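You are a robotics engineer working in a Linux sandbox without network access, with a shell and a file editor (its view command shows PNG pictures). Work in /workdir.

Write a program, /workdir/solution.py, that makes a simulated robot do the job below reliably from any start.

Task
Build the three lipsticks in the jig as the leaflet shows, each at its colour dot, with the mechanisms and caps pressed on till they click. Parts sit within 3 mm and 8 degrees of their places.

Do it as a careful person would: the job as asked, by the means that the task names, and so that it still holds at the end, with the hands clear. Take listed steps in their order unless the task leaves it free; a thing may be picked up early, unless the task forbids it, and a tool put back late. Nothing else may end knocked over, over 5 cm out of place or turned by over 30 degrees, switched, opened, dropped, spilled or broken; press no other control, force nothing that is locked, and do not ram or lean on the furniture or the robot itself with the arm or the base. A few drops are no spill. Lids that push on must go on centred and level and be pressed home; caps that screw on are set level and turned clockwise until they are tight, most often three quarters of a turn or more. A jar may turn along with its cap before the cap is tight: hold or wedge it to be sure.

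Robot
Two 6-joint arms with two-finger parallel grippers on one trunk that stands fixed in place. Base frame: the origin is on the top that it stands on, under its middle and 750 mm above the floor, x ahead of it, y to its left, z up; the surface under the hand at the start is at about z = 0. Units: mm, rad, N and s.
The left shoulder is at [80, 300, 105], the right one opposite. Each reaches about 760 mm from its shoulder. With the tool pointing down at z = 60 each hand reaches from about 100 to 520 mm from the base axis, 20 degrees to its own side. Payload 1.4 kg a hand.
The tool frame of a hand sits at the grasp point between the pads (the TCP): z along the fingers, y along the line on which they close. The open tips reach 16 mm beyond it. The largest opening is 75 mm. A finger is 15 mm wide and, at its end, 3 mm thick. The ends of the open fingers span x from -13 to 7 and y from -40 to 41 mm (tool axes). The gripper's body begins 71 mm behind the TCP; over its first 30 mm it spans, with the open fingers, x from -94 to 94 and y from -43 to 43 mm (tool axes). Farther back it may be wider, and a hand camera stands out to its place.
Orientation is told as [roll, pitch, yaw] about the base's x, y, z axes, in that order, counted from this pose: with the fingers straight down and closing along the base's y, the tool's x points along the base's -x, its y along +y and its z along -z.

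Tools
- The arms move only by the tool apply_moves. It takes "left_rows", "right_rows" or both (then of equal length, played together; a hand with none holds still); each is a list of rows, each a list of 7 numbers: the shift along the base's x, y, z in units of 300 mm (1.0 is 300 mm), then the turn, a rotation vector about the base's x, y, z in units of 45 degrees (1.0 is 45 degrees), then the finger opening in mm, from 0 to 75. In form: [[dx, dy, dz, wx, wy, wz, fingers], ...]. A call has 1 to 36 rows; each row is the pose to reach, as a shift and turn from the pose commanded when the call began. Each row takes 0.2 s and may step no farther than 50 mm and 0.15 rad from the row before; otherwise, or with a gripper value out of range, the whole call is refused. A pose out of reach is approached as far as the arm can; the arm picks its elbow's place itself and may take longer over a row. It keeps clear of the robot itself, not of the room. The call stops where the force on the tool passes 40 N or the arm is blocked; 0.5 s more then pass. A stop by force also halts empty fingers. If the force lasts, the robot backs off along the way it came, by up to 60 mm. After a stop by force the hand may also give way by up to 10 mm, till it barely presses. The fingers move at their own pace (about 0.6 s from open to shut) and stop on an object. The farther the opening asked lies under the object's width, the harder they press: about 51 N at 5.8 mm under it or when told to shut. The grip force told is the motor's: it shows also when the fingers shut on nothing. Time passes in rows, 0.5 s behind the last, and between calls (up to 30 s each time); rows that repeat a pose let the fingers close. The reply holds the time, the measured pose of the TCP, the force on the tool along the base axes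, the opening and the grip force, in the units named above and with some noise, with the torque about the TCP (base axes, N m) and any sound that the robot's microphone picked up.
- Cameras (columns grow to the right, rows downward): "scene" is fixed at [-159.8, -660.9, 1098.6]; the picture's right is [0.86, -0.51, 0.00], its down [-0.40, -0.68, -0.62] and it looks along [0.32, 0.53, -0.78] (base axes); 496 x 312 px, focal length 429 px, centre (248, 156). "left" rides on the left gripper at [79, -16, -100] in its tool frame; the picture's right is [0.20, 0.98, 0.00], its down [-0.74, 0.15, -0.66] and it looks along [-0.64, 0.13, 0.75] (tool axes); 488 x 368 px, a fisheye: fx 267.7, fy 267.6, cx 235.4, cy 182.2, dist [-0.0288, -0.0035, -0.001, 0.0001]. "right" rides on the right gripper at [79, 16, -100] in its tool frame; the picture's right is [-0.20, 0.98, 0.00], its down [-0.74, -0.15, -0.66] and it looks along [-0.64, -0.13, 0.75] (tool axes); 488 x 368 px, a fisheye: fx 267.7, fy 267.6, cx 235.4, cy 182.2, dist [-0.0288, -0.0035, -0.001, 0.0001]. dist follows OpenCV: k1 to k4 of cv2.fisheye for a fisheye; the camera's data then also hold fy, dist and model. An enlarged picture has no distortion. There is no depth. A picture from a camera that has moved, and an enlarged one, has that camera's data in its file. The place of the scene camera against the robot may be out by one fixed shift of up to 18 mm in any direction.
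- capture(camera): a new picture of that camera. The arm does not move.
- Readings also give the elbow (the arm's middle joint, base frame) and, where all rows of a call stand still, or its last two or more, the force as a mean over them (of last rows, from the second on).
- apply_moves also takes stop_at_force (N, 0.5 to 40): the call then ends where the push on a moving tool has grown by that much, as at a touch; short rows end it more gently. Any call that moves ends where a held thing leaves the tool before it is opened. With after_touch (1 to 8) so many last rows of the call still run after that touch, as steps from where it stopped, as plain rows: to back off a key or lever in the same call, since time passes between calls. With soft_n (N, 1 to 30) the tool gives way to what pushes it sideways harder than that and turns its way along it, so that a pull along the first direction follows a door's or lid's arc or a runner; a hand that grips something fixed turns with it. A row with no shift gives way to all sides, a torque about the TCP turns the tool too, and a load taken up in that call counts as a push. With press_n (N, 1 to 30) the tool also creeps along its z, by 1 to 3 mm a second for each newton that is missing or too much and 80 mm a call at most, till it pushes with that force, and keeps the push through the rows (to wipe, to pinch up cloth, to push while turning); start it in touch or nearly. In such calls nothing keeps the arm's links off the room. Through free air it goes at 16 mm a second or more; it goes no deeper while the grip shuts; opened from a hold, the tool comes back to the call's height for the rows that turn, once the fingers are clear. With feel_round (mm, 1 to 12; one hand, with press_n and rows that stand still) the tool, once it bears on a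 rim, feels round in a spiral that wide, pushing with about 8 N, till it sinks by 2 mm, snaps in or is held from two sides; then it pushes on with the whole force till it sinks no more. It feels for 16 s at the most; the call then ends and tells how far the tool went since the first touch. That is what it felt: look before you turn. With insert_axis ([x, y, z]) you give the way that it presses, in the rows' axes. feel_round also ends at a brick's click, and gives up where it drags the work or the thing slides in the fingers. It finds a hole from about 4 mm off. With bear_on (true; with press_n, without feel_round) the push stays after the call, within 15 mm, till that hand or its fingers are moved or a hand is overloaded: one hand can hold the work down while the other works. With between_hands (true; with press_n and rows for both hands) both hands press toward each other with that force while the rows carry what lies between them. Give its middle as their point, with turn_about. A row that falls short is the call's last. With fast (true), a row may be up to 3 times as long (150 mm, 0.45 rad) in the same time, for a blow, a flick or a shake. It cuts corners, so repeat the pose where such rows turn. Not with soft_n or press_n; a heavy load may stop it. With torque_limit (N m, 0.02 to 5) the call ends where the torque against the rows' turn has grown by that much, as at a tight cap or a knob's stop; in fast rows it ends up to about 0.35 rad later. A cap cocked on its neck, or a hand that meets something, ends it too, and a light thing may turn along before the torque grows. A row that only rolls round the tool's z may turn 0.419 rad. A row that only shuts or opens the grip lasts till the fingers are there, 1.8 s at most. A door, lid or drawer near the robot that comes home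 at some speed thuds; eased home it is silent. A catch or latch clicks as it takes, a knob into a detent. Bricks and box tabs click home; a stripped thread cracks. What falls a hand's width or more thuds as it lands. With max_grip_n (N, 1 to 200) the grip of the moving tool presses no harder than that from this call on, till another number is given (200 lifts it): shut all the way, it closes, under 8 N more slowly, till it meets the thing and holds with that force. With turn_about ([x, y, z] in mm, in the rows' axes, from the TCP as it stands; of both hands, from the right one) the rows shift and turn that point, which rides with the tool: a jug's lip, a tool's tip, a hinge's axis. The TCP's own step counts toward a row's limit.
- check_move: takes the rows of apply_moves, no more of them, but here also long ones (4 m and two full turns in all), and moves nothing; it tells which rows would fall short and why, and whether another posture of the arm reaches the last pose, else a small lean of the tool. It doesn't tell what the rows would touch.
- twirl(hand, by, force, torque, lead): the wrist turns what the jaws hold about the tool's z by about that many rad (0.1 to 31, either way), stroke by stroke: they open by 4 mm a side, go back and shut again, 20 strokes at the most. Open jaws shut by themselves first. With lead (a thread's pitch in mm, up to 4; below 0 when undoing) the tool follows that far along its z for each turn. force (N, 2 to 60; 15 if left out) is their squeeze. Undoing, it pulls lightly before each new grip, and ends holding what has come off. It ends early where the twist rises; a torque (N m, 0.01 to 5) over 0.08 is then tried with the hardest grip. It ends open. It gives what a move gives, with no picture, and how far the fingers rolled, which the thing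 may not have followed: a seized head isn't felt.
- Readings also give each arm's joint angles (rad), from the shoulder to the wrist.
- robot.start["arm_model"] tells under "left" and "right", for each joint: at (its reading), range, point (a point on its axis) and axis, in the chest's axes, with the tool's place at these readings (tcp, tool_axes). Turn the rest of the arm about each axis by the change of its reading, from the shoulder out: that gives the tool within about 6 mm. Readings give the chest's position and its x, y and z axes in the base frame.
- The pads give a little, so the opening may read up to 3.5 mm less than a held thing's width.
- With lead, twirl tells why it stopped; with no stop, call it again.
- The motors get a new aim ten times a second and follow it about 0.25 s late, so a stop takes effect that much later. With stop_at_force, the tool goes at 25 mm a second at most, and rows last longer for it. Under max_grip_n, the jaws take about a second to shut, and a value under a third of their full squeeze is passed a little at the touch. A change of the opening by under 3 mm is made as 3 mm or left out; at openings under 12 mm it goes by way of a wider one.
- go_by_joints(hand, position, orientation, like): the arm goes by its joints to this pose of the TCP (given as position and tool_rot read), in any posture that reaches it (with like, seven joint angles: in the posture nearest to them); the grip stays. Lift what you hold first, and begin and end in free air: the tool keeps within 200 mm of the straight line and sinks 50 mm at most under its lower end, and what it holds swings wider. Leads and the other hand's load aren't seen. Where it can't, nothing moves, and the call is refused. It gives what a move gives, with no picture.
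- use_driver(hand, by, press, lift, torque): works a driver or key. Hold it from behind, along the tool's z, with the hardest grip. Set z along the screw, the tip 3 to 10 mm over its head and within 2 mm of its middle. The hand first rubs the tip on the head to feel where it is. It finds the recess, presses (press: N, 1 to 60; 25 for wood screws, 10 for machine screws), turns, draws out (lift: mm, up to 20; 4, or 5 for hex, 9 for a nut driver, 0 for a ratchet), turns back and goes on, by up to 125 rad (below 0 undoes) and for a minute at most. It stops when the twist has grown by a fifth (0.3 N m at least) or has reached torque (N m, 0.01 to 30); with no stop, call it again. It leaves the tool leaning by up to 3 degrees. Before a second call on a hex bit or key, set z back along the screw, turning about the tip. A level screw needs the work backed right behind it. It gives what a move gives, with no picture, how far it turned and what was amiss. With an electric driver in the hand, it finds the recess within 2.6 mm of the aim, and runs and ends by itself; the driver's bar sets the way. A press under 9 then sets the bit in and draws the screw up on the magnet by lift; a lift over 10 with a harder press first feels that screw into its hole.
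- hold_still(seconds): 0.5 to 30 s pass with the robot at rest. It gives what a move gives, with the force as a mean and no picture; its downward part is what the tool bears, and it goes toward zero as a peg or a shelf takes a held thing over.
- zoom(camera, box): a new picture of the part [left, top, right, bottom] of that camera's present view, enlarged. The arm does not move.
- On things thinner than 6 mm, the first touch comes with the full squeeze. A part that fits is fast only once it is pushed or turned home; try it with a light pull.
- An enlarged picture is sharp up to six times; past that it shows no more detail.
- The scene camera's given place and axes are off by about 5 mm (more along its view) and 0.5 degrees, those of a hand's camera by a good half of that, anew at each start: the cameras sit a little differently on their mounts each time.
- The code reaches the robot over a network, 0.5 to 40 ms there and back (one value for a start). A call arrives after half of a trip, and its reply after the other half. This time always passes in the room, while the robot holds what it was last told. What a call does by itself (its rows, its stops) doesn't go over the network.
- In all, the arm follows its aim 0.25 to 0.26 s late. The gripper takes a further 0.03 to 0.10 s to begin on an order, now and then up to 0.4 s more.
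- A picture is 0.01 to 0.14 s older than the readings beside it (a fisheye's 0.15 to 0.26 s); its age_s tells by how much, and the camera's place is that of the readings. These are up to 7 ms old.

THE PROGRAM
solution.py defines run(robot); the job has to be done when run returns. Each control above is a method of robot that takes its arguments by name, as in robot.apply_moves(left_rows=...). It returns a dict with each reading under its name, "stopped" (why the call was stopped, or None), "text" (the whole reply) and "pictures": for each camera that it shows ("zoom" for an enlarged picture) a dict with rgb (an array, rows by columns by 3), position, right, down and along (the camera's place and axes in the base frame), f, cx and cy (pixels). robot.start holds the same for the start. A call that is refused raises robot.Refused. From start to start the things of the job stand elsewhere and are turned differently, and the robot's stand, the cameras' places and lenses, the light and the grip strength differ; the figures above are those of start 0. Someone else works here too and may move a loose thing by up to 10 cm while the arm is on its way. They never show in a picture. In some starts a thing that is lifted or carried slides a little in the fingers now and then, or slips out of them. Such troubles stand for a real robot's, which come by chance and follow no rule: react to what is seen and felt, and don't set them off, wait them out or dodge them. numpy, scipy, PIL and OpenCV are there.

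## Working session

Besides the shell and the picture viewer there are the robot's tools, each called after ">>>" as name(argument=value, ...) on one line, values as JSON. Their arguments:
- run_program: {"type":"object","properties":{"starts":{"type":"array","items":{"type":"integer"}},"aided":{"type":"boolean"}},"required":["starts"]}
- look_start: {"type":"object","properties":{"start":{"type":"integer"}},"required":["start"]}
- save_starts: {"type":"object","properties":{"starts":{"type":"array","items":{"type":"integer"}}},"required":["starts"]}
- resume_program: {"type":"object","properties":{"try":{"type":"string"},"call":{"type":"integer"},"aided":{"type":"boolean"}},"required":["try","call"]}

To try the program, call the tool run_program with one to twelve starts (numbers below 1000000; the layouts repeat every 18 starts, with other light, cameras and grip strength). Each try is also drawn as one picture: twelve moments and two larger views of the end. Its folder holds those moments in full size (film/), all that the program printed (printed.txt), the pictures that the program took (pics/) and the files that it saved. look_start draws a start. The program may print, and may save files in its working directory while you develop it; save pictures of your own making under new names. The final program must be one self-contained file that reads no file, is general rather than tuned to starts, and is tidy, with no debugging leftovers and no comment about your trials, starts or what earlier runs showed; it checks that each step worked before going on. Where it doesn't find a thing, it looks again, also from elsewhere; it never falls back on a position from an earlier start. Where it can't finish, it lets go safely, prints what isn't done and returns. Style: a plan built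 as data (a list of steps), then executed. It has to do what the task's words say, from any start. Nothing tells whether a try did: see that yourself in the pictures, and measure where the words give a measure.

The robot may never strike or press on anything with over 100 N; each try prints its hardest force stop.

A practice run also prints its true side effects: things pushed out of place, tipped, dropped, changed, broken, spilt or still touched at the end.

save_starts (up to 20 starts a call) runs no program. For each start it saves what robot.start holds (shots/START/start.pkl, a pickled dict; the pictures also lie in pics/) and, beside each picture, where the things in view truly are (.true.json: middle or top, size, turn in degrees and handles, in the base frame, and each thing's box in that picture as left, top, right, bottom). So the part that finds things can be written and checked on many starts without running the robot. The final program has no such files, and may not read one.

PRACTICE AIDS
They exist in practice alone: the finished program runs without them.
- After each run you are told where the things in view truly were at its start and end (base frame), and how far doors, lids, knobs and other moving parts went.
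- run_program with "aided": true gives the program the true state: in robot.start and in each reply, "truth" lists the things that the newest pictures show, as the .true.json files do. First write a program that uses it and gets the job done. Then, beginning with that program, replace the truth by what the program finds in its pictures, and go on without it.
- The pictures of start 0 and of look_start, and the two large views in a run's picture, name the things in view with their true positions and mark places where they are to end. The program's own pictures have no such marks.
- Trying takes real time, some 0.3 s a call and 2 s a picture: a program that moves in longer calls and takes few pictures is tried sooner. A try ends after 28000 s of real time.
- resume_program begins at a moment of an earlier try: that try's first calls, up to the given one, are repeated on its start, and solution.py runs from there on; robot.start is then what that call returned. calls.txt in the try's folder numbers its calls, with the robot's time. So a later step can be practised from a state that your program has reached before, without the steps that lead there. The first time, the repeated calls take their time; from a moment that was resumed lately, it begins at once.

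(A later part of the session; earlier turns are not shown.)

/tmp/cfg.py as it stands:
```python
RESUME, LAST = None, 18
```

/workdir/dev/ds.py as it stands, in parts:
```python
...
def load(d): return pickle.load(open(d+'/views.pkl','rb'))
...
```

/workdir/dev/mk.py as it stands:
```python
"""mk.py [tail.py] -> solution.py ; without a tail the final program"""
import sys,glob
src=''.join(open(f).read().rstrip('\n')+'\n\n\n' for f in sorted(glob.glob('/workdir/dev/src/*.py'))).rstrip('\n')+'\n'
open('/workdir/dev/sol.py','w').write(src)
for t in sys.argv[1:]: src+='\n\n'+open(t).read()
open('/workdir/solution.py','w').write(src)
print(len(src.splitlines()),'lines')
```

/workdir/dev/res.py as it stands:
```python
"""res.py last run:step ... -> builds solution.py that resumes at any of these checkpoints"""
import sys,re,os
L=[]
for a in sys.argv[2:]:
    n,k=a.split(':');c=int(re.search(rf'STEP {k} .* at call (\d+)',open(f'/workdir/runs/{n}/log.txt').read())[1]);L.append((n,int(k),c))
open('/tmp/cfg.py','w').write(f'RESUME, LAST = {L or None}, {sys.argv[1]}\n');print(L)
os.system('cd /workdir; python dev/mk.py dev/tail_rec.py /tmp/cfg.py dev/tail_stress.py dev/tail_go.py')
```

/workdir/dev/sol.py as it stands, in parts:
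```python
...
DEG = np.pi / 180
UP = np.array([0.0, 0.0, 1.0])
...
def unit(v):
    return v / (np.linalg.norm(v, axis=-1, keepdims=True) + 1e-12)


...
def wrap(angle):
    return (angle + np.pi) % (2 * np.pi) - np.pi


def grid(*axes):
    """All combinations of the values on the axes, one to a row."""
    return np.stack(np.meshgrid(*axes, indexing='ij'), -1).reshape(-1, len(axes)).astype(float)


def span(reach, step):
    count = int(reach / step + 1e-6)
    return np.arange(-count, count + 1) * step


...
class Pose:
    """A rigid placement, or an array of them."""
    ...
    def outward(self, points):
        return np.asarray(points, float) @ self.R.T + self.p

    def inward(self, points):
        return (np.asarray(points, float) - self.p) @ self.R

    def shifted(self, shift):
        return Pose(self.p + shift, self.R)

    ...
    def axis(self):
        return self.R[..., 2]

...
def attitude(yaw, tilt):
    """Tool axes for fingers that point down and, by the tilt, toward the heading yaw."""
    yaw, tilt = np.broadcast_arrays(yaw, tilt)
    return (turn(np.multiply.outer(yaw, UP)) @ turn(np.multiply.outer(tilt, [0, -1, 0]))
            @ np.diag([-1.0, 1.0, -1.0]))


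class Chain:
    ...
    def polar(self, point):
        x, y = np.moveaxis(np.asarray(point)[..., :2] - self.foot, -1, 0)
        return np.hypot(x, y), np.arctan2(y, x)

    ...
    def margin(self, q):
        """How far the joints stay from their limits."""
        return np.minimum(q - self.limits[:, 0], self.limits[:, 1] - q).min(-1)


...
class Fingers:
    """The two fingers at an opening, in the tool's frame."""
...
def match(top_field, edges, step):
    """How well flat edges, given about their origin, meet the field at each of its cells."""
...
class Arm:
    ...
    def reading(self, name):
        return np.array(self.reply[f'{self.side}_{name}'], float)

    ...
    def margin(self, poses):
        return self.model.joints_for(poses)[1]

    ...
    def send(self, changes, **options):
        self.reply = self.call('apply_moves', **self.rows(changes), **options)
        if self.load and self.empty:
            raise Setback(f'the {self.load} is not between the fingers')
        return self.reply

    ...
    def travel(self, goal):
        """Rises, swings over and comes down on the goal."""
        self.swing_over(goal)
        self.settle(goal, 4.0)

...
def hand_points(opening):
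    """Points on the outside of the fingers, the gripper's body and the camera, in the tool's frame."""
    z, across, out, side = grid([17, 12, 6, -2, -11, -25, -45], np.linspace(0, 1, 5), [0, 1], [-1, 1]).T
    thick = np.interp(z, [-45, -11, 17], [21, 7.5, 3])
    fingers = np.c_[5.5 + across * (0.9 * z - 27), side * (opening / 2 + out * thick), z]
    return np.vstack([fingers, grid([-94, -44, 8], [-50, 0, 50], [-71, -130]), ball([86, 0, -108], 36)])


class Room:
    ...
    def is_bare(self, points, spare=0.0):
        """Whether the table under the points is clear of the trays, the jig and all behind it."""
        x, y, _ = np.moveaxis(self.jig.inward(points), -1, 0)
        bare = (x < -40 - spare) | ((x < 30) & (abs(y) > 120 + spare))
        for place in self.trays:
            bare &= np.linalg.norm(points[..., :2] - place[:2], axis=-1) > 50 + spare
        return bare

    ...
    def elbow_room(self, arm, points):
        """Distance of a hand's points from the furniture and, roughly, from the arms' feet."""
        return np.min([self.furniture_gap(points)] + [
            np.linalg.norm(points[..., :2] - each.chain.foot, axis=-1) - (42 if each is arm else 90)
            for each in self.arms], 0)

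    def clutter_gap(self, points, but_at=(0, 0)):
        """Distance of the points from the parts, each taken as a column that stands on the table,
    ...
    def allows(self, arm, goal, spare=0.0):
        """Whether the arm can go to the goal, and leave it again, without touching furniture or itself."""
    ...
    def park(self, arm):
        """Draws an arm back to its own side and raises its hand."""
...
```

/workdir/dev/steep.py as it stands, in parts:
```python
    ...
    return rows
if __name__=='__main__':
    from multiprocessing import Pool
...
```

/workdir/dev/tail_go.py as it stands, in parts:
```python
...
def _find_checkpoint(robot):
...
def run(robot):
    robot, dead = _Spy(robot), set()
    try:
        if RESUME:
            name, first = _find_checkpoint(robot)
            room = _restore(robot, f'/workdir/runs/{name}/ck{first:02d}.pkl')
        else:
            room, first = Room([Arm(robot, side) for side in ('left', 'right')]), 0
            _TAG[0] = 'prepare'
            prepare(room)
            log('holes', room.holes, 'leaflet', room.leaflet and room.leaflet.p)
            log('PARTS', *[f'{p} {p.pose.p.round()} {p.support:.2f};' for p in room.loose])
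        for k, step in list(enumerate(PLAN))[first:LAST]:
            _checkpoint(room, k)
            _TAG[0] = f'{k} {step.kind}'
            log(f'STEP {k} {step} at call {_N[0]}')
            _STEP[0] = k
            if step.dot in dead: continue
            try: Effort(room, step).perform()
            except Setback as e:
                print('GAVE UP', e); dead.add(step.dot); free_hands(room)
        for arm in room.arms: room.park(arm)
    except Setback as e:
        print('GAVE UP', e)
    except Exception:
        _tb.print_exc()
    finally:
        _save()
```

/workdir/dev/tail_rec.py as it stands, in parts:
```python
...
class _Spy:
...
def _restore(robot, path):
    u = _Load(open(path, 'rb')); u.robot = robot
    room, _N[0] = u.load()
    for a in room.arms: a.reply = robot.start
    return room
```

```bash
cd /workdir; python dev/stat3.py 042 | head -6; awk '/^STEP 11 /,/^STEP 12 /' runs/042_start232/log.txt | cut -c1-175 | head -75
```

```text
start217 l n18 mean[-0.4 -0.4  0.2] max[ 0.9  1.2  0.8]
start222 l n7 mean[-0.1 -0.0  0.1] max[ 0.9  0.6  0.8] r n11 mean[-0.3  0.9  0.5] max[ 1.1  1.8  1.2]
start225 l n10 mean[ 0.3 -1.8  0.5] max[ 1.4  2.7  1.1] r n8 mean[-0.8  0.9  0.7] max[ 1.5  1.4  1.2]
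start228 l n18 mean[-0.2 -0.7  0.3] max[ 1.0  1.4  0.8]
start229 r n18 mean[-1.2 -0.1  0.4] max[ 1.9  1.1  1.1]
start232 l n16 mean[ 0.5 -1.7  0.2] max[ 0.9  2.3  0.9]
STEP 11 Step(kind='bullet', colour='purple', dot='teal') at call 493
  PICK purple bullet [135. 262.  -0.] left tilt -30 swing 63 cost 9.2 call 637
  #638 l x12 ask [-46.92   2.3    2.68] got [-49.29   3.48   1.41] F [ 0.  -0.7  0.3] w 29.4   
  #641 l x4 ask [  0.84   0.89 -27.61] got [  0.67   1.97 -26.29] F [ 0.2 -0.3  0.3] w 29.4 {'stop_at_force': 15}  
    v156 grip bullet sup 0.85 n 104 px/mm 9.7 moved [ 0.4  -0.13  3.07] [-0.02 -0.49  0.  ] sd [0.02 0.03 0.36]
  #643 l x4 ask [  0.68  -1.11 -21.24] got [  1.82  -0.12 -22.07] F [-0.7 -0.1  0. ] w 29.4 {'stop_at_force': 15}  
  #644 l x2 ask [-0.48 -0.55  0.96] got [-0.09 -0.31 -0.  ] F [0.6 0.1 0.7] w 29.4 {'stop_at_force': 15}  
  #645 l x2 ask [-0.41 -0.34  0.96] got [-1.22 -1.43  1.1 ] F [0.1 0.  0.7] w 29.4 {'stop_at_force': 15}  
    v157 grip bullet sup 0.84 n 105 px/mm 10.9 moved [-0.03  0.45 -0.04] [-0.1  -0.56  0.01] sd [0.02 0.03 0.31]
  #647 l x3 ask [0. 0. 0.] got [-0.2 -0.1 -0.1] F [0.2 0.3 0.6] w 9.9   
  #648 l x2 ask [ 0.34  0.16 15.05] got [-0.25 -0.02 13.23] F [0.2 0.8 0.5] w 9.9   
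    v158 measure_load bullet sup 0.88 n 58 px/mm 10.8 moved [-0.07  0.47 -0.88] [0.72 0.17 0.  ] sd [0.06 0.09 0.34]
    v158 measure_load bullet sup 0.87 n 58 px/mm 10.8 moved [-0.07  0.45 -0.84] [0.72 0.17 0.  ] sd [0.06 0.09 0.35]
  SETBACK the purple bullet is still not in its place call 649
  SETBACK the purple bullet is not between the fingers call 650
  SETBACK the purple bullet is not between the fingers call 651
  #652 l x13 ask [ 2.57  2.36 13.7 ] got [ 8.08 -1.95 14.51] F [ 0.4  0.  -0.3] w 29.9   
  PICK purple bullet [217. 215.   5.] left tilt 48 swing -81 cost 6.9 call 654
  #655 l x14 ask [-30.96 -38.5  -14.61] got [-36.1  -45.02 -15.81] F [-0.6 -0.4  1.9] w 29.9   
  #656 l x5 ask [ -0.79  -0.04 -56.67] got [ -0.45   0.03 -57.17] F [-0.4 -0.7  0.1] w 29.9   
  #658 l x6 ask [  0.17   0.12 -48.13] got [  1.57   0.13 -48.1 ] F [ 0.3 -0.5 -0.1] w 29.9 {'stop_at_force': 15}  
    v161 grip bullet sup 0.57 n 106 px/mm 9.5 moved [-0.74  1.55  0.23] [ 1.59 -0.74  1.1 ] sd [0.06 0.06 0.26]
  #660 l x3 ask [ -1.15   1.1  -15.91] got [ 0.03  0.41 -7.29] F [-2.4 -1.3  8. ] w 29.9 {'stop_at_force': 15}  
  #661 l x2 ask [-0.76  0.48 -8.63] got [-0.2  -0.25  0.21] F [-4.7 -1.3 17.4] w 29.6 {'stop_at_force': 15}  
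  #662 l x2 ask [ 0.34 -0.18  6.99] got [-0.13  0.09  0.62] F [-2.1 -3.3 10.9] w 29.9   
  SETBACK the left arm stays 9 mm short of its goal call 662
  #664 l x13 ask [22.18 21.95 29.2 ] got [27.26 28.28 31.72] F [-0.5 -0.5 -0.2] w 29.9   
  PICK purple bullet [217. 215.   6.] left tilt 90 swing -84 cost 2.4 call 666
  #667 l x13 ask [-20.1  -14.67 -18.76] got [-20.94 -21.88 -17.17] F [0.1 0.3 0.6] w 29.9   
  #668 l x3 ask [ -0.51   0.28 -59.43] got [ -0.05  -1.31 -58.62] F [ 0.6 -0.3  1.6] w 29.9   
  #670 l x6 ask [ -0.45   1.71 -46.92] got [ -0.5    3.47 -47.05] F [ 0.6 -0.5  0.3] w 29.9 {'stop_at_force': 15}  
    v164 grip bullet sup 0.73 n 86 px/mm 10.1 moved [-0.37  0.01 -1.09] [-0.82  0.46  0.13] sd [0.04 0.13 0.28]
  #672 l x3 ask [  0.04  -1.58 -17.2 ] got [  0.5   -1.25 -17.15] F [-0.1 -0.5  2.5] w 29.9 {'stop_at_force': 15}  
    v165 grip bullet sup 0.73 n 87 px/mm 10.4 moved [-0.24  0.14  0.67] [-0.61  0.36  0.11] sd [0.03 0.12 0.23]
  #674 l x3 ask [0. 0. 0.] got [ 1.58 -1.49 -0.28] F [ 0.1 -0.2  1.3] w 10.1   
  #675 l x2 ask [ 0.26 -0.03 15.14] got [-2.64  2.83 12.56] F [ 0.7 -0.2  0.1] w 10.1   
    v166 measure_load bullet sup 0.73 n 62 px/mm 10.3 moved [ 0.01  0.57 -0.71] [-0.99  0.57  0.54] sd [0.03 0.11 0.22]
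    v166 measure_load bullet sup 0.76 n 60 px/mm 10.3 moved [-0.    0.53 -0.78] [-1.04  0.6   0.56] sd [0.03 0.11 0.22]
  #681 l x2 ask [ -1.34   3.17 -21.69] got [ -1.44   3.48 -20.45] F [-0.5  0.3  0.9] w 10.1   
  #682 l x5 ask [ 0.17 -0.16 -9.06] got [  0.11   0.63 -10.12] F [-0.1  0.2  0. ] w 10.1   
  #683 l x5 ask [-0.1  -0.03 -9.07] got [ 0.23  0.01 -1.99] F [-1.6  0.4  9. ] w 10.1   
  #684 l x3 ask [0.04 0.01 3.41] got [-0.1  0.1  0.2] F [-1.3  0.3  4.2] w 10.1   
  #685 l x3 ask [0. 0. 0.] got [-3.11  5.34  0.45] F [-2.5  1.5  6. ] w 29.1   
  #686 l x5 ask [ 0.51  0.09 45.29] got [ 2.26 -5.14 40.35] F [ 0.2  0.3 -1.1] w 29.1   
  SETBACK the purple bullet is still not in its place call 687
  PICK purple bullet [215. 144.   8.] left tilt -90 swing 81 cost 1.6 call 690
  #691 l x19 ask [ -0.01 -10.11   1.7 ] got [ 3.1  -3.13  2.2 ] F [-1.5  0.6 -2. ] w 29.1   
  #692 l x9 ask [ 2.65 -0.29 -1.28] got [-0.01 -0.57 -0.45] F [ 0.5 -0.7  0.9] w 29.1   
  #693 l x3 ask [ -1.12   0.49 -58.02] got [ -1.03   1.61 -56.76] F [-0.9  0.4 -0.1] w 29.1   
  #695 l x6 ask [ -0.05  -0.97 -45.28] got [ -0.94   0.34 -45.15] F [-1.1  0.3 -0.7] w 29.1 {'stop_at_force': 15}  
    v169 grip bullet sup 0.65 n 115 px/mm 8.9 moved [-0.39 -1.18 -0.51] [ 0.77 -1.29  0.26] sd [0.12 0.09 0.15]
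  #697 l x3 ask [  0.86  -2.4  -16.9 ] got [  6.65  -6.49 -10.78] F [-0.6 -0.7  6.3] w 29.1 {'stop_at_force': 15}  
  #698 l x2 ask [-4.02  2.92 -5.94] got [ 2.08 -1.1  -1.24] F [-1.3 -0.2  9.3] w 29.1 {'stop_at_force': 15}  
  #699 l x2 ask [-8.65  7.66 12.32] got [-13.    10.51   4.27] F [-0.4  0.2  2.5] w 29.1   
  SETBACK the left arm stays 11 mm short of its goal call 699
  #701 l x18 ask [27.81 21.96 19.43] got [34.8  19.5  19.16] F [ 0.7 -0.2  0. ] w 29.1   
  PICK purple bullet [215. 140.   7.] left tilt -90 swing 81 cost 1.6 call 705
  #706 l x17 ask [-16.26 -33.97 -15.68] got [-21.12 -33.3  -15.56] F [-0.2 -1.   0.2] w 29.1   
  #707 l x3 ask [ -0.93   0.5  -58.42] got [  0.05   0.81 -56.34] F [0.3 0.2 0.3] w 29.1   
  #709 l x6 ask [ -0.97  -0.16 -47.19] got [ -0.86  -0.15 -47.2 ] F [ 0.1  1.2 -0.1] w 29.1 {'stop_at_force': 15}  
    v172 grip bullet sup 0.67 n 115 px/mm 8.8 moved [0.67 0.2  0.4 ] [ 0.63 -1.26 -0.16] sd [0.12 0.09 0.14]
  #711 l x3 ask [  0.76   0.42 -15.79] got [  5.19  -3.91 -10.04] F [-2.3  1.1  6.2] w 29.1 {'stop_at_force': 15}  
  #712 l x2 ask [-3.04  3.07 -5.62] got [ 5.   -3.31 -1.59] F [-1.3 -0.7  8.5] w 29.1 {'stop_at_force': 15}  
  #713 l x2 ask [-10.05   7.36  11.92] got [-13.93  12.52   3.68] F [-0.2 -0.5  4.5] w 29.1   
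  SETBACK the left arm stays 13 mm short of its goal call 713
  #715 l x17 ask [27.43 18.2  21.25] got [31.69 14.62 23.63] F [-0.4  0.3  1. ] w 29.1   
  PICK purple bullet [205. 157.   6.] left tilt -90 swing 85 cost 1.7 call 718
  #719 l x17 ask [-22.75 -14.64 -18.38] got [-27.38 -13.07 -18.82] F [ 0.9 -0.3  0.8] w 29.1   
  #720 l x3 ask [ -1.13  -0.16 -57.81] got [  0.28   0.32 -56.95] F [-0.2  0.1  0.3] w 29.1   
  #722 l x6 ask [ -1.38  -0.32 -46.28] got [ -2.47   0.7  -47.23] F [-0.3 -0.2 -0.4] w 29.1 {'stop_at_force': 15}  
    v175 grip bullet sup 0.66 n 116 px/mm 8.9 moved [0.24 0.56 1.33] [ 0.57 -0.91 -0.22] sd [0.11 0.1  0.15]
  #724 l x3 ask [  1.51  -0.26 -13.93] got [ 5.98 -3.99 -8.74] F [-1.1  0.1  5.9] w 29.1 {'stop_at_force': 15}  
  #725 l x2 ask [-3.09  2.67 -5.07] got [ 3.61 -1.74 -0.92] F [-1.9  1.2  8.3] w 29.1 {'stop_at_force': 15}  
  #726 l x2 ask [-9.45  5.86  9.92] got [-12.45   9.36   3.02] F [ 0.  -0.8  2.3] w 29.1   
  SETBACK the left arm stays 11 mm short of its goal call 726
```

View /workdir/runs/042_start232/film.png

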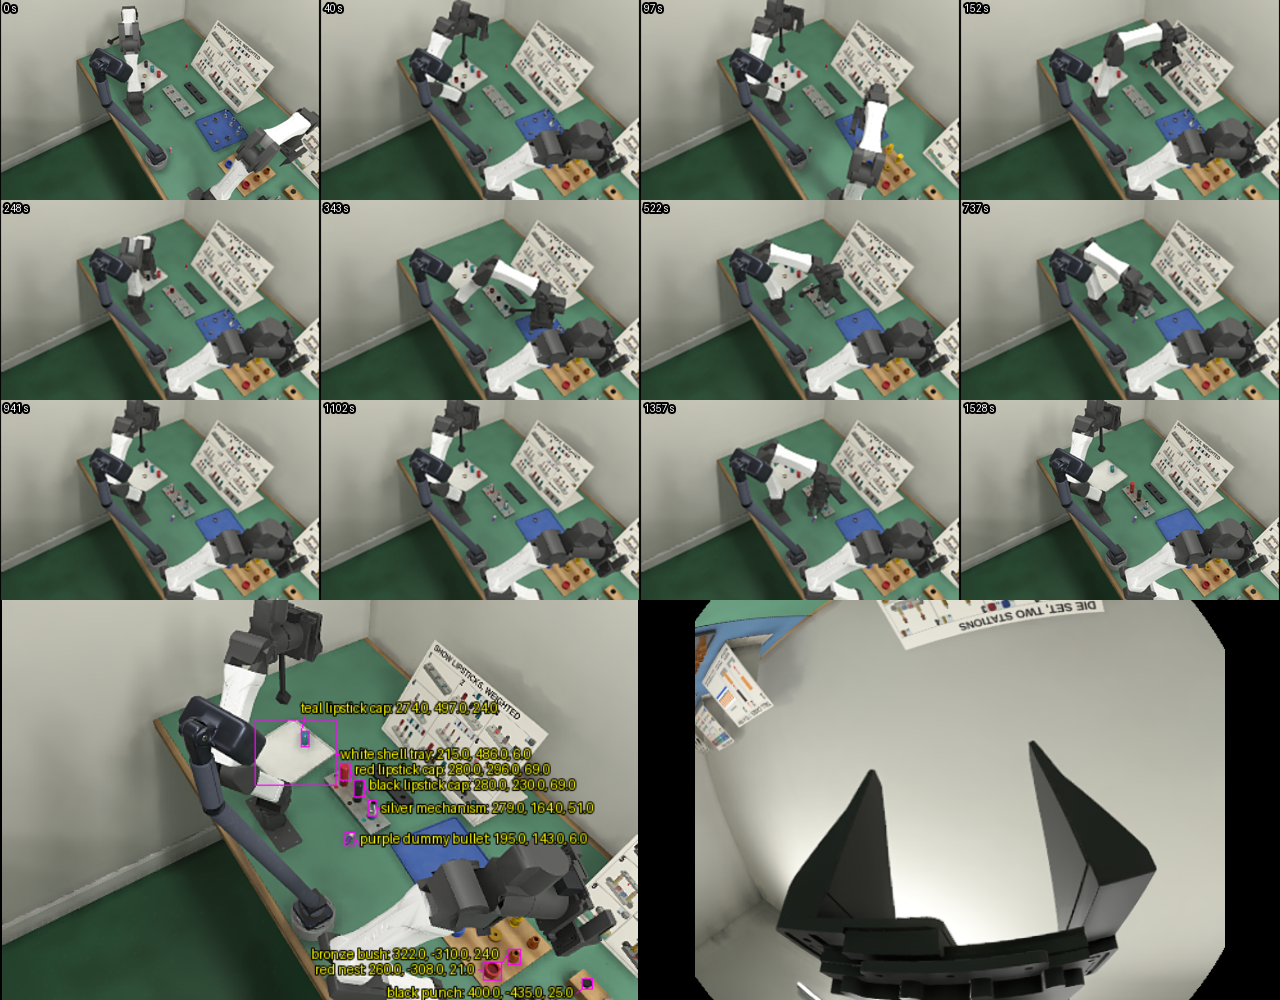

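```bash
cd /workdir; python - <<'EOF'
import re
t=open('runs/042_start232/texts.txt').read()
B={int(b.split()[0]):b for b in re.split(r'^#(?=\d+ )',t,flags=re.M)[1:]}
for k in (648,650,651):
    print('\n'.join(l for l in B[k].splitlines() if not re.match('right|chest|head|left_elbow|left joints',l)))
EOF
awk '/^STEP 11 /,/^STEP 12 /' runs/042_start232/log.txt | grep -E "PICK|SETB" | tail -22 | cut -c1-120; awk '/^STEP 5 /,/^STEP 6 /' runs/042_start232/log.txt | grep -B9 "go home" | grep -v measure_l | cut -c1-150; cat runs/042_start232/calls.txt | sed -n '649,651p' | cut -c1-300
```

```text
648 apply_moves []
clock: 615.2
left_position: [141.5, 270.6, 55.5]
left_tool_rot: [0.082, 0.564, 0.82]
left_wrist_force: [0.2, 0.8, 0.5]
left_moment: [0.0, -0.03, 0.01]
left_width: 9.9
left_grasp_force: 56.9
left_joint angles: [-0.291, -0.044, 0.0, 2.41, 1.312, 1.372, 0.45]
650 apply_moves []
clock: 617.4
left_position: [227.1, 236.6, 141.9]
left_tool_rot: [-0.206, 0.443, 0.689]
left_wrist_force: [-0.5, -0.5, 0.5]
left_moment: [0.01, 0.03, 0.0]
left_width: 0.0
left_grasp_force: 40.7
left_joint angles: [-0.141, -0.068, 0.0, 1.988, 1.501, 1.166, 0.538]
stopped in row 7 (left hand): the held thing left the tool; the commanded pose is now the measured one
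651 apply_moves []
clock: 618.5
left_position: [227.2, 236.8, 141.9]
left_tool_rot: [-0.206, 0.443, 0.689]
left_wrist_force: [-0.4, 0.1, 0.4]
left_mean force: [0.25, 0.0, 0.11]
left_moment: [-0.03, -0.01, 0.0]
left_width: 0.0
left_grasp_force: 40.6
left_joint angles: [-0.141, -0.068, 0.0, 1.988, 1.499, 1.166, 0.538]
  PICK purple bullet [205. 157.   6.] left tilt -90 swing 85 cost 1.7 call 718
  SETBACK the left arm stays 11 mm short of its goal call 726
  PICK purple bullet [206. 158.   6.] left tilt -90 swing 84 cost 1.7 call 737
  SETBACK the left arm stays 13 mm short of its goal call 746
  PICK purple bullet [210. 154.   6.] left tilt -90 swing 83 cost 1.7 call 756
  SETBACK the left arm stays 11 mm short of its goal call 765
  PICK purple bullet [211. 152.   7.] left tilt 48 swing -94 cost 7.5 call 774
  SETBACK the left arm stays 12 mm short of its goal call 782
  PICK purple bullet [210. 152.   6.] left tilt -90 swing 84 cost 1.7 call 792
  SETBACK the left arm stays 12 mm short of its goal call 802
  PICK purple bullet [214. 148.   7.] left tilt 48 swing -95 cost 7.5 call 811
  SETBACK the purple bullet is not where it was seen call 815
  PICK purple bullet [185. 132.  -3.] left tilt 10 swing 14 cost 0.1 call 817
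  SETBACK the purple bullet is not where it was seen call 820
  PICK purple bullet [213. 149.   6.] left tilt 48 swing -95 cost 7.5 call 829
  SETBACK the purple bullet is not where it was seen call 833
  PICK purple bullet [185. 132.  -3.] left tilt 10 swing -17 cost 0.1 call 835
  SETBACK the purple bullet is not where it was seen call 838
  PICK purple bullet [213. 149.   8.] left tilt 48 swing -95 cost 7.5 call 847
  SETBACK the left arm stays 10 mm short of its goal call 857
  PICK purple bullet [213. 149.   6.] left tilt -90 swing 83 cost 1.7 call 867
  SETBACK the left arm stays 11 mm short of its goal call 876
    v99 fit_stack base sup 0.78 n 79 px/mm 10.0 moved [-0.07  0.33  0.06] [-0. -0. -0.] sd [0.12 0.05 0.16]
   FOOT [-1.06  0.6  -3.13] bare 4.838905271400256 pinch [0.78 0.13 6.68]
  #294 l x2 ask [ 0.8  -0.46 -0.44] got [ 0.1 -0.1 -0.1] F [ 0.5 -0.2 -0.3] w 16.1   
    v100 fit_stack base sup 0.76 n 67 px/mm 10.0 moved [-0.03  0.3   0.01] [ 0.04 -0.01 -0.  ] sd [0.11 0.05 0.16]
   FOOT [-1.2   0.65 -2.78] bare 4.478849338869127 pinch [1.06 0.15 6.33]
  #296 l x3 ask [ 1.76 -1.12 12.96] got [ 2.1  -1.69 11.39] F [-0.2  0.3 -0.7] w 16.1   
  SETBACK the weight does not go home call 296
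649 615.2 s zoom
650 617.4 s apply_moves
651 618.5 s apply_moves
```

```bash
cd /workdir; cat > dev/contact.py <<'EOF'
from ds import *
import sol,pickle
class L(pickle.Unpickler):
    def persistent_load(s,k): return None if k=='robot' else getattr(sol,k[6:])
def room_at(run,k): return L(open(f'/workdir/runs/{run}/ck{k:02d}.pkl','rb')).load()[0]
def replies(run):
    t=open(f'/workdir/runs/{run}/texts.txt').read();out={}
    for b in re.split(r'^#(?=\d+ )',t,flags=re.M)[1:]:
        if 'left_position' in b: out[int(b.split()[0])]={m[1]:eval(m[2]) for m in re.finditer(r'^(\w[\w ]*): ([\[\d-].*)$',b,flags=re.M)}
    return out
if __name__=='__main__':
    room=room_at(sys.argv[1],int(sys.argv[2]));R=replies(sys.argv[1]);arm=room.arms[0]
    for k in map(int,sys.argv[3:]):
        arm.reply=R[k];P=arm.pose;H=hand_points(30.);W=P.outward(H);i=np.argsort(W[:,2])
        J=room.jig.inward(W);d=np.max([J[:,2],abs(J[:,0]+4)-32,abs(J[:,1])-112],0);j=d.argmin();c=room.clutter_gap(W,P.p);c=np.where(np.linalg.norm(W[:,:2]-P.outward(Fingers.PINCH)[:2],axis=1)>0,c,99)
        print(k,'pinch',P.outward(Fingers.PINCH).round(1),'x',P.R[:,0].round(2),'z',P.axis.round(2),'F',arm.reading('wrist_force'),'M',arm.reading('moment'),'\n   low',H[i[0]].round(),W[i[0],2].round(1),'body',W[-33:-27,2].min().round(1),W[-39:-27,2].min().round(1),'jig',H[j].round(),d[j].round(1),'clutter',H[c.argmin()].round(),c.min().round(1))
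EOF
cd dev; grep -nE "^  #(77[5-9]|78[0-2]|85[0-7]) " ../runs/042_start232/log.txt | cut -c1-120; python contact.py 042_start232 11 658 660 661 672 683 697 711 724 780 781 855 856
```

```text
643:  #777 l x3 ask [  1.68   1.23 -57.46] got [  3.93  -0.16 -57.25] F [-0.3  0.2  0.4] w 29.1   
644:  #779 l x6 ask [ -1.94   1.48 -45.55] got [ -1.02   0.84 -33.32] F [0.9 0.2 1.2] w 29.1 {'stop_at_force': 15}  
645:  #780 l x3 ask [ -0.48   0.39 -12.07] got [ 0.01  0.   -0.1 ] F [ 0.2 -0.2  0.8] w 29.1 {'stop_at_force': 15}  
646:  #781 l x3 ask [ -0.48   0.39 -11.97] got [0. 0. 0.] F [0.1 0.1 0.9] w 29.1 {'stop_at_force': 15}  
647:  #782 l x3 ask [ -0.48   0.39 -11.97] got [-0.   0.1  0. ] F [ 0.7 -0.5  0.7] w 29.1 {'stop_at_force': 15}  
679:  #850 l x3 ask [ -1.05   0.32 -57.73] got [ -1.82   0.05 -57.56] F [ 0.3 -0.2  0.1] w 29.1   
680:  #852 l x6 ask [  0.94   0.37 -44.49] got [  3.33  -1.07 -44.5 ] F [1.4 0.8 0.5] w 29.1 {'stop_at_force': 15}  
682:  #854 l x3 ask [ -3.34   0.7  -16.75] got [-0.44 -0.04 -6.54] F [ 1.  -0.3  1.5] w 29.1 {'stop_at_force': 15}  
683:  #855 l x3 ask [ -2.01   0.47 -10.22] got [-0.09 -0.3  -0.71] F [0.8 0.5 1.2] w 29.1 {'stop_at_force': 15}  
684:  #856 l x2 ask [-1.94  0.68 -9.52] got [0. 0. 0.] F [ 0.2 -0.1  0.9] w 29.1 {'stop_at_force': 15}  
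685:  #857 l x2 ask [-1.94  0.68 -9.52] got [0. 0. 0.] F [0.7 0.2 0.3] w 29.1 {'stop_at_force': 15}  
658 pinch [204.5 192.3  21. ] x [0.38 0.63 0.68] z [ 0.35  0.59 -0.73] F [ 0.3 -0.5 -0.1] M [ 0.    0.02 -0.01] 
   low [-6. 18. 17.] 16.6 body 90.7 55.3 jig [ 6. 18. 17.] 23.7 clutter [  6.  28. -25.] 53.3
660 pinch [204.5 192.8  13.7] x [0.37 0.63 0.68] z [ 0.34  0.59 -0.73] F [-2.4 -1.3  8. ] M [-0.91  0.45 -0.17] 
   low [-6. 18. 17.] 9.4 body 83.5 48.1 jig [ 6. 18. 17.] 23.7 clutter [  6.  28. -25.] 53.1
661 pinch [204.3 192.7  14. ] x [0.37 0.63 0.69] z [ 0.34  0.6  -0.73] F [-4.7 -1.3 17.4] M [-1.74  0.72 -0.45] 
   low [-6. 18. 17.] 9.5 body 83.1 47.5 jig [ 6. 18. 17.] 24.0 clutter [  6.  28. -25.] 53.1
672 pinch [203.7 192.1   0.6] x [0.51 0.86 0.02] z [ 0.01  0.02 -1.  ] F [-0.1 -0.5  2.5] M [-0.05 -0.02  0.  ] 
   low [-6. 18. 17.] -0.5 body 87.6 86.6 jig [  6.  22. -11.] 20.3 clutter [111.   0. -83.] 17.8
683 pinch [188.7 131.5   0.4] x [0.87 0.49 0.05] z [ 0.04  0.02 -1.  ] F [-1.6  0.4  9. ] M [-0.07  0.07  0.  ] 
   low [ -6. -18.  17.] -0.9 body 87.6 85.1 jig [  6.  28. -25.] 39.4 clutter [ 86.   0. -72.] 15.0
697 pinch [197.6 125.4   9.4] x [-0.88 -0.48 -0.03] z [ 0.04 -0.01 -1.  ] F [-0.6 -0.7  6.3] M [ 0.18 -0.54  0.01] 
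   low [ 6. 18. 17.] 7.6 body 94.5 94.5 jig [-31. -15. -11.] 18.3 clutter [-62. -15. -45.] 19.4
711 pinch [196.6 123.5   8.9] x [-0.88 -0.47 -0.03] z [ 0.04 -0.01 -1.  ] F [-2.3  1.1  6.2] M [ 0.16 -0.62  0.08] 
   low [ 6. 18. 17.] 7.3 body 94.4 94.4 jig [-31. -15. -11.] 17.6 clutter [-94.   0. -71.] 21.0
724 pinch [186.9 139.7   8.9] x [-0.85 -0.53 -0.03] z [ 0.04 -0.   -1.  ] F [-1.1  0.1  5.9] M [ 0.02 -0.5   0.08] 
   low [ 6. 18. 17.] 7.4 body 94.6 94.6 jig [-31. -22. -11.] 22.4 clutter [-62. -36. -45.] 19.5
780 pinch [189.8 137.4  34.4] x [0.63 0.39 0.68] z [ 0.58  0.35 -0.74] F [ 0.2 -0.2  0.8] M [-0.03  0.01  0.02] 
   low [ -6. -18.  17.] 30.0 body 104.3 69.1 jig [ 6. 18. 17.] 42.1 clutter [ 6. 18. 17.] 73.4
781 pinch [189.8 137.4  34.4] x [0.63 0.39 0.68] z [ 0.58  0.35 -0.74] F [0.1 0.1 0.9] M [ 0.01 -0.03  0.01] 
   low [ -6. -18.  17.] 30.0 body 104.3 69.1 jig [ 6. 18. 17.] 42.1 clutter [ 6. 18. 17.] 73.4
855 pinch [192.1 133.5  16. ] x [0.63 0.39 0.67] z [ 0.58  0.34 -0.74] F [0.8 0.5 1.2] M [ 0.02 -0.02  0.  ] 
   low [ -6. -18.  17.] 11.6 body 85.8 50.8 jig [ 6. 18. 17.] 39.8 clutter [ 6. 18. 17.] 72.9
856 pinch [192.1 133.5  16. ] x [0.63 0.39 0.67] z [ 0.58  0.34 -0.74] F [ 0.2 -0.1  0.9] M [-0.01  0.   -0.01] 
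   low [ -6. -18.  17.] 11.6 body 85.8 50.8 jig [ 6. 18. 17.] 39.8 clutter [ 6. 18. 17.] 72.9
```

```bash
cd /workdir; cat > dev/tail_touch.py <<'EOF'
def run(robot):
    robot = _Spy(robot)
    name, first = _find_checkpoint(robot)
    room = _restore(robot, f'/workdir/runs/{name}/ck{first:02d}.pkl')
    hand = np.vstack([hand_points(42.), grid([-110, -70], [-60, 0, 60], [-50])])
    for tilt, opening in [(0, 30), (-25, 30), (-32, 30), (-38, 30), (-45, 30), (-45, 75), (-45, 5), (-55, 30), (30, 30), (42, 30), (48, 30), (55, 30), (65, 30)]:
        options = []
        for arm in room.arms:
            x, y, yaw = grid(np.arange(120, 260, 20), span(500, 25), np.arange(0, 360, 15) * DEG).T
            R = attitude(yaw, tilt * DEG + 0 * yaw)
            low = (R[0] @ hand.T)[2].min()
            poses = Pose(np.c_[x, y, 0 * x - low], R)
            pts = (poses[:, None] @ Pose(hand)).p
            r, b = arm.chain.polar(poses.p)
            ok = (r > 150) & (r < 450) & (abs(wrap(yaw - b)) < 110 * DEG) & (room.is_bare(pts, 15.) | (pts[..., 2] > 55)).all(-1) & (room.clutter_gap(pts).min(-1) > 30) & (room.elbow_room(arm, pts).min(-1) > 45) & (room.jig.inward(pts)[..., 1].min(-1) > -380)
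            for k in np.nonzero(ok)[0]:
                m = min(arm.margin(poses[k].shifted(UP * -15)), arm.margin(poses[k].shifted(UP * 50)))
                if m > 0.08: options.append((-m, len(options), arm, poses[k]))
        for _, _, arm, pose in sorted(options)[:25]:
            if room.allows(arm, pose.shifted(UP * -12), 6.0): break
        else:
            print(tilt, 'none', len(options)); continue
        arm.opening = opening
        arm.travel(pose.shifted(UP * 25))
        f0, m0 = arm.reading('wrist_force'), arm.reading('moment')
        trace = []
        for k in range(22):
            arm.send([[0, 0, -4, 0, 0, 0]] * 3)
            P = arm.pose; F, M = arm.reading('wrist_force') - f0, arm.reading('moment') - m0
            trace.append((P.p[2], np.degrees(np.arctan2(-P.R[2, 0], -P.R[2, 2])), F[2]))
            if F[2] > 8: break
        h = unit(np.cross(P.R[:, 1], UP)); lever = np.array([-M[1], M[0], 0]) / F[2] * 1000
        print(f'tilt {tilt} open {opening} {arm.side} lever along {lever @ h:.0f} across {lever @ P.R[:, 1]:.0f}', 'z,tilt,F', *[f'({a:.1f},{b:.1f},{c:.1f})' for a, b, c in trace if c > 1.2][:4], 'last', np.round(trace[-1], 1))
        arm.send([[0, 0, z, 0, 0, 0] for z in (10, 20, 40, 60)])
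    for arm in room.arms: room.park(arm)
EOF
python dev/res.py 18 042_start228:17; python dev/mk.py dev/tail_rec.py /tmp/cfg.py dev/tail_go.py dev/tail_touch.py; python dev/res.py 18 042_start228:0 >/dev/null;  cat /tmp/cfg.py; python dev/mk.py dev/tail_rec.py /tmp/cfg.py dev/tail_go.py dev/tail_touch.py
```

```text
1876 lines
[('042_start228', 17, 742)]
1905 lines
RESUME, LAST = [('042_start228', 0, 82)], 18
1905 lines
```

>>> resume_program(try="042_start228", call=82)

```text
start 228: the program crashed; ended at 201 s after 4 calls; force stops 0; side effects: none; picture: runs/043_start228/film.png
truly, at the start (base frame, mm): steel weight middle [190.0, 76.0, 10.0], turned -112.0 degrees; pink dummy bullet middle [153.0, 263.0, 20.0], turned -11.0 degrees; gold collar middle [206.0, 509.0, 9.0], turned -121.0 degrees; steel weight middle [169.0, 24.0, 10.0], turned -112.0 degrees; red dummy bullet middle [406.0, 396.0, 20.0], turned 135.0 degrees; gold collar middle [246.0, 54.0, 9.0], turned -112.0 degrees; steel weight middle [149.0, -28.0, 10.0], turned -112.0 degrees; purple dummy bullet middle [337.0, 204.0, 20.0], turned 75.0 degrees; gold collar middle [205.0, -50.0, 9.0], turned -112.0 degrees; silver mechanism middle [302.0, 32.0, 31.0], turned -112.0 degrees; red lipstick cap middle [229.0, 430.0, 24.0], turned -121.0 degrees; silver mechanism middle [281.0, -20.0, 31.0], turned -112.0 degrees; black lipstick cap middle [286.0, 526.0, 24.0], turned -121.0 degrees; silver mechanism middle [260.0, -72.0, 31.0], turned -112.0 degrees; teal lipstick cap middle [257.0, 478.0, 24.0], turned -121.0 degrees; yellow die spring middle [384.0, -252.0, 39.0], turned -90.0 degrees
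truly, at the end (base frame, mm): red lipstick base middle [155.0, 540.0, 19.0], turned -121.0 degrees; pink dummy bullet middle [153.0, 263.0, 20.0], turned -11.0 degrees; gold collar middle [206.0, 509.0, 9.0], turned -121.0 degrees; red dummy bullet middle [406.0, 396.0, 20.0], turned 135.0 degrees; teal lipstick base middle [183.0, 588.0, 19.0], turned -121.0 degrees; purple dummy bullet middle [337.0, 204.0, 20.0], turned 75.0 degrees; silver mechanism middle [302.0, 32.0, 31.0], turned -112.0 degrees; red lipstick cap middle [229.0, 430.0, 24.0], turned -121.0 degrees; black lipstick cap middle [286.0, 526.0, 24.0], turned -121.0 degrees; teal lipstick cap middle [257.0, 478.0, 24.0], turned -121.0 degrees; blue parts tray middle [225.0, 2.0, 6.0], turned -112.0 degrees; bullet rack middle [390.0, 230.0, 7.0], turned -90.0 degrees; white shell tray middle [206.0, 509.0, 6.0], turned -121.0 degrees; blue nest middle [260.0, -196.0, 21.0], turned -90.0 degrees; brass thumb nut middle [322.0, -194.0, 17.0], turned -90.0 degrees; leaflet middle [606.0, 189.0, 133.0], turned -92.0 degrees
Traceback (most recent call last):
  File "solution.py", line 1898, in run
    arm.send([[0, 0, -4, 0, 0, 0]] * 3)
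    ~~~~~~~~^^^^^^^^^^^^^^^^^^^^^^^^^^^
  File "solution.py", line 1790, in _rec_send
    r = _send(self, changes, **options)
  File "solution.py", line 788, in send
    self.reply = self.call('apply_moves', **self.rows(changes), **options)
                                            ~~~~~~~~~^^^^^^^^^
  File "solution.py", line 773, in rows
    rows = [[*change[:3] / 300, *change[3:] / (45 * DEG), self.opening] for change in changes]
              ~~~~~~~~~~~^~~~~
TypeError: unsupported operand type(s) for /: 'list' and 'int'
```

```bash
cd /workdir; sed -i 's/arm.send(\[\[0, 0, -4, 0, 0, 0\]\] \* 3)/arm.send(np.array([[0, 0, -4., 0, 0, 0]] * 3))/; s/arm.send(\[\[0, 0, z, 0, 0, 0\] for z in (10, 20, 40, 60)\])/arm.send(np.array([[0, 0, z, 0, 0, 0.] for z in (10, 20, 40, 60)]))/' dev/tail_touch.py; python dev/mk.py dev/tail_rec.py /tmp/cfg.py dev/tail_go.py dev/tail_touch.py
```

```text
1905 lines
```

>>> resume_program(try="042_start228", call=82)

```text
start 228: the program ran to its end; ended at 323 s after 80 calls; force stops 0; side effects: none; picture: runs/044_start228/film.png
truly, at the start (base frame, mm): steel weight middle [190.0, 76.0, 10.0], turned -112.0 degrees; pink dummy bullet middle [153.0, 263.0, 20.0], turned -11.0 degrees; gold collar middle [206.0, 509.0, 9.0], turned -121.0 degrees; steel weight middle [169.0, 24.0, 10.0], turned -112.0 degrees; red dummy bullet middle [406.0, 396.0, 20.0], turned 135.0 degrees; gold collar middle [246.0, 54.0, 9.0], turned -112.0 degrees; steel weight middle [149.0, -28.0, 10.0], turned -112.0 degrees; purple dummy bullet middle [337.0, 204.0, 20.0], turned 75.0 degrees; gold collar middle [205.0, -50.0, 9.0], turned -112.0 degrees; silver mechanism middle [302.0, 32.0, 31.0], turned -112.0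 degrees; red lipstick cap middle [229.0, 430.0, 24.0], turned -121.0 degrees; silver mechanism middle [281.0, -20.0, 31.0], turned -112.0 degrees; black lipstick cap middle [286.0, 526.0, 24.0], turned -121.0 degrees; silver mechanism middle [260.0, -72.0, 31.0], turned -112.0 degrees; teal lipstick cap middle [257.0, 478.0, 24.0], turned -121.0 degrees; yellow die spring middle [384.0, -252.0, 39.0], turned -90.0 degrees
truly, at the end (base frame, mm): red lipstick base middle [155.0, 540.0, 19.0], turned -121.0 degrees; pink dummy bullet middle [153.0, 263.0, 20.0], turned -11.0 degrees; gold collar middle [206.0, 509.0, 9.0], turned -121.0 degrees; black lipstick base middle [126.0, 492.0, 19.0], turned -121.0 degrees; red dummy bullet middle [406.0, 396.0, 20.0], turned 135.0 degrees; teal lipstick base middle [183.0, 588.0, 19.0], turned -121.0 degrees; purple dummy bullet middle [337.0, 204.0, 20.0], turned 75.0 degrees; red lipstick cap middle [229.0, 430.0, 24.0], turned -121.0 degrees; black lipstick cap middle [286.0, 526.0, 24.0], turned -121.0 degrees; teal lipstick cap middle [257.0, 478.0, 24.0], turned -121.0 degrees; brass thumb nut middle [322.0, -252.0, 17.0], turned -90.0 degrees; white shell tray middle [206.0, 509.0, 6.0], turned -121.0 degrees; blue nest middle [260.0, -196.0, 21.0], turned -90.0 degrees; wooden peg board middle [320.0, -252.0, 14.0], turned -90.0 degrees
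tilt 0 open 30 left lever along 10 across 11 z,tilt,F (37.4,0.1,1.8) (25.7,0.2,1.6) (21.9,0.2,1.6) (15.4,0.2,5.9) last [15.   0.2 13.2]
-25 none 0
-32 none 0
-38 none 1
-45 none 0
-45 none 0
-45 none 0
-55 none 0
tilt 30 open 30 left lever along -10 across -8 z,tilt,F (16.0,30.0,4.4) (15.9,30.0,8.1) last [15.9 30.   8.1]
tilt 42 open 30 left lever along 2 across -12 z,tilt,F (15.7,42.3,4.2) (15.6,42.3,6.7) (15.4,42.6,12.8) last [15.4 42.6 12.8]
tilt 48 open 30 left lever along -1 across -12 z,tilt,F (15.5,48.0,4.3) (15.5,48.0,9.9) last [15.5 48.   9.9]
tilt 55 open 30 left lever along -149 across -8 z,tilt,F (20.2,55.0,4.4) (20.1,54.9,10.1) last [20.1 54.9 10.1]
65 none 0
```

```bash
cd /workdir; cat dev/resd.py; ls dev/tail*; cat dev/tail_drop.py 2>/dev/null
```

```text
"""resd.py last drops [run:step ...]"""
import sys,re,os
L=[]
for a in sys.argv[3:]:
    n,k=a.split(':');c=int(re.search(rf'STEP {k} .* at call (\d+)',open(f'/workdir/runs/{n}/log.txt').read())[1]);L.append((n,int(k),c))
open('/tmp/cfg.py','w').write(f'RESUME, LAST, DROPS = {L or None}, {sys.argv[1]}, {sys.argv[2]}\n');print(L)
os.system('cd /workdir; python dev/mk.py dev/tail_rec.py /tmp/cfg.py dev/tail_go.py dev/tail_drop.py')
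dev/tail_drop.py
dev/tail_dropdata.py
dev/tail_go.py
dev/tail_near.py
dev/tail_park.py
dev/tail_rec.py
dev/tail_stress.py
dev/tail_survey.py
dev/tail_touch.py
# ---- development only: lose the load on purpose. DROPS = {step: 'low' | 'mid' | 'jig'}
_armed = {}
_plain_send = Arm.send
def _dropping_send(self, changes, **options):
    import sys
    k = _STEP[0]
    if self.load and k in DROPS and k not in _armed:
        names = [f.name for f in _tb.extract_stack()]
        mode = DROPS[k]
        if (mode == 'low' and 'rise' in names) or (mode == 'mid' and 'swing_over' in names and 'rise' not in names) or (mode == 'jig' and 'hover' in names) or (mode == 'push' and 'bear_down' in names):
            _armed[k] = 1
            n = {'low': 1, 'mid': max(1, len(changes) // 2), 'jig': 1, 'push': 0}[mode]
            changes = list(changes[:n]) + [changes[n - 1] if n else np.zeros(6)] * 4
            rows = self.rows(changes)
            for r in rows[f'{self.side}_rows'][n:]: r[6] = FITTINGS[self.load.kind].width + 12
            self.reply = self.call('apply_moves', **rows)
            log('DROPPED', self.load, mode, self.pose.p.round()); print('dropped', self.load, mode)
            return _plain_send(self, np.zeros((3, 6)))
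    return _plain_send(self, changes, **options)
Arm.send = _dropping_send
```

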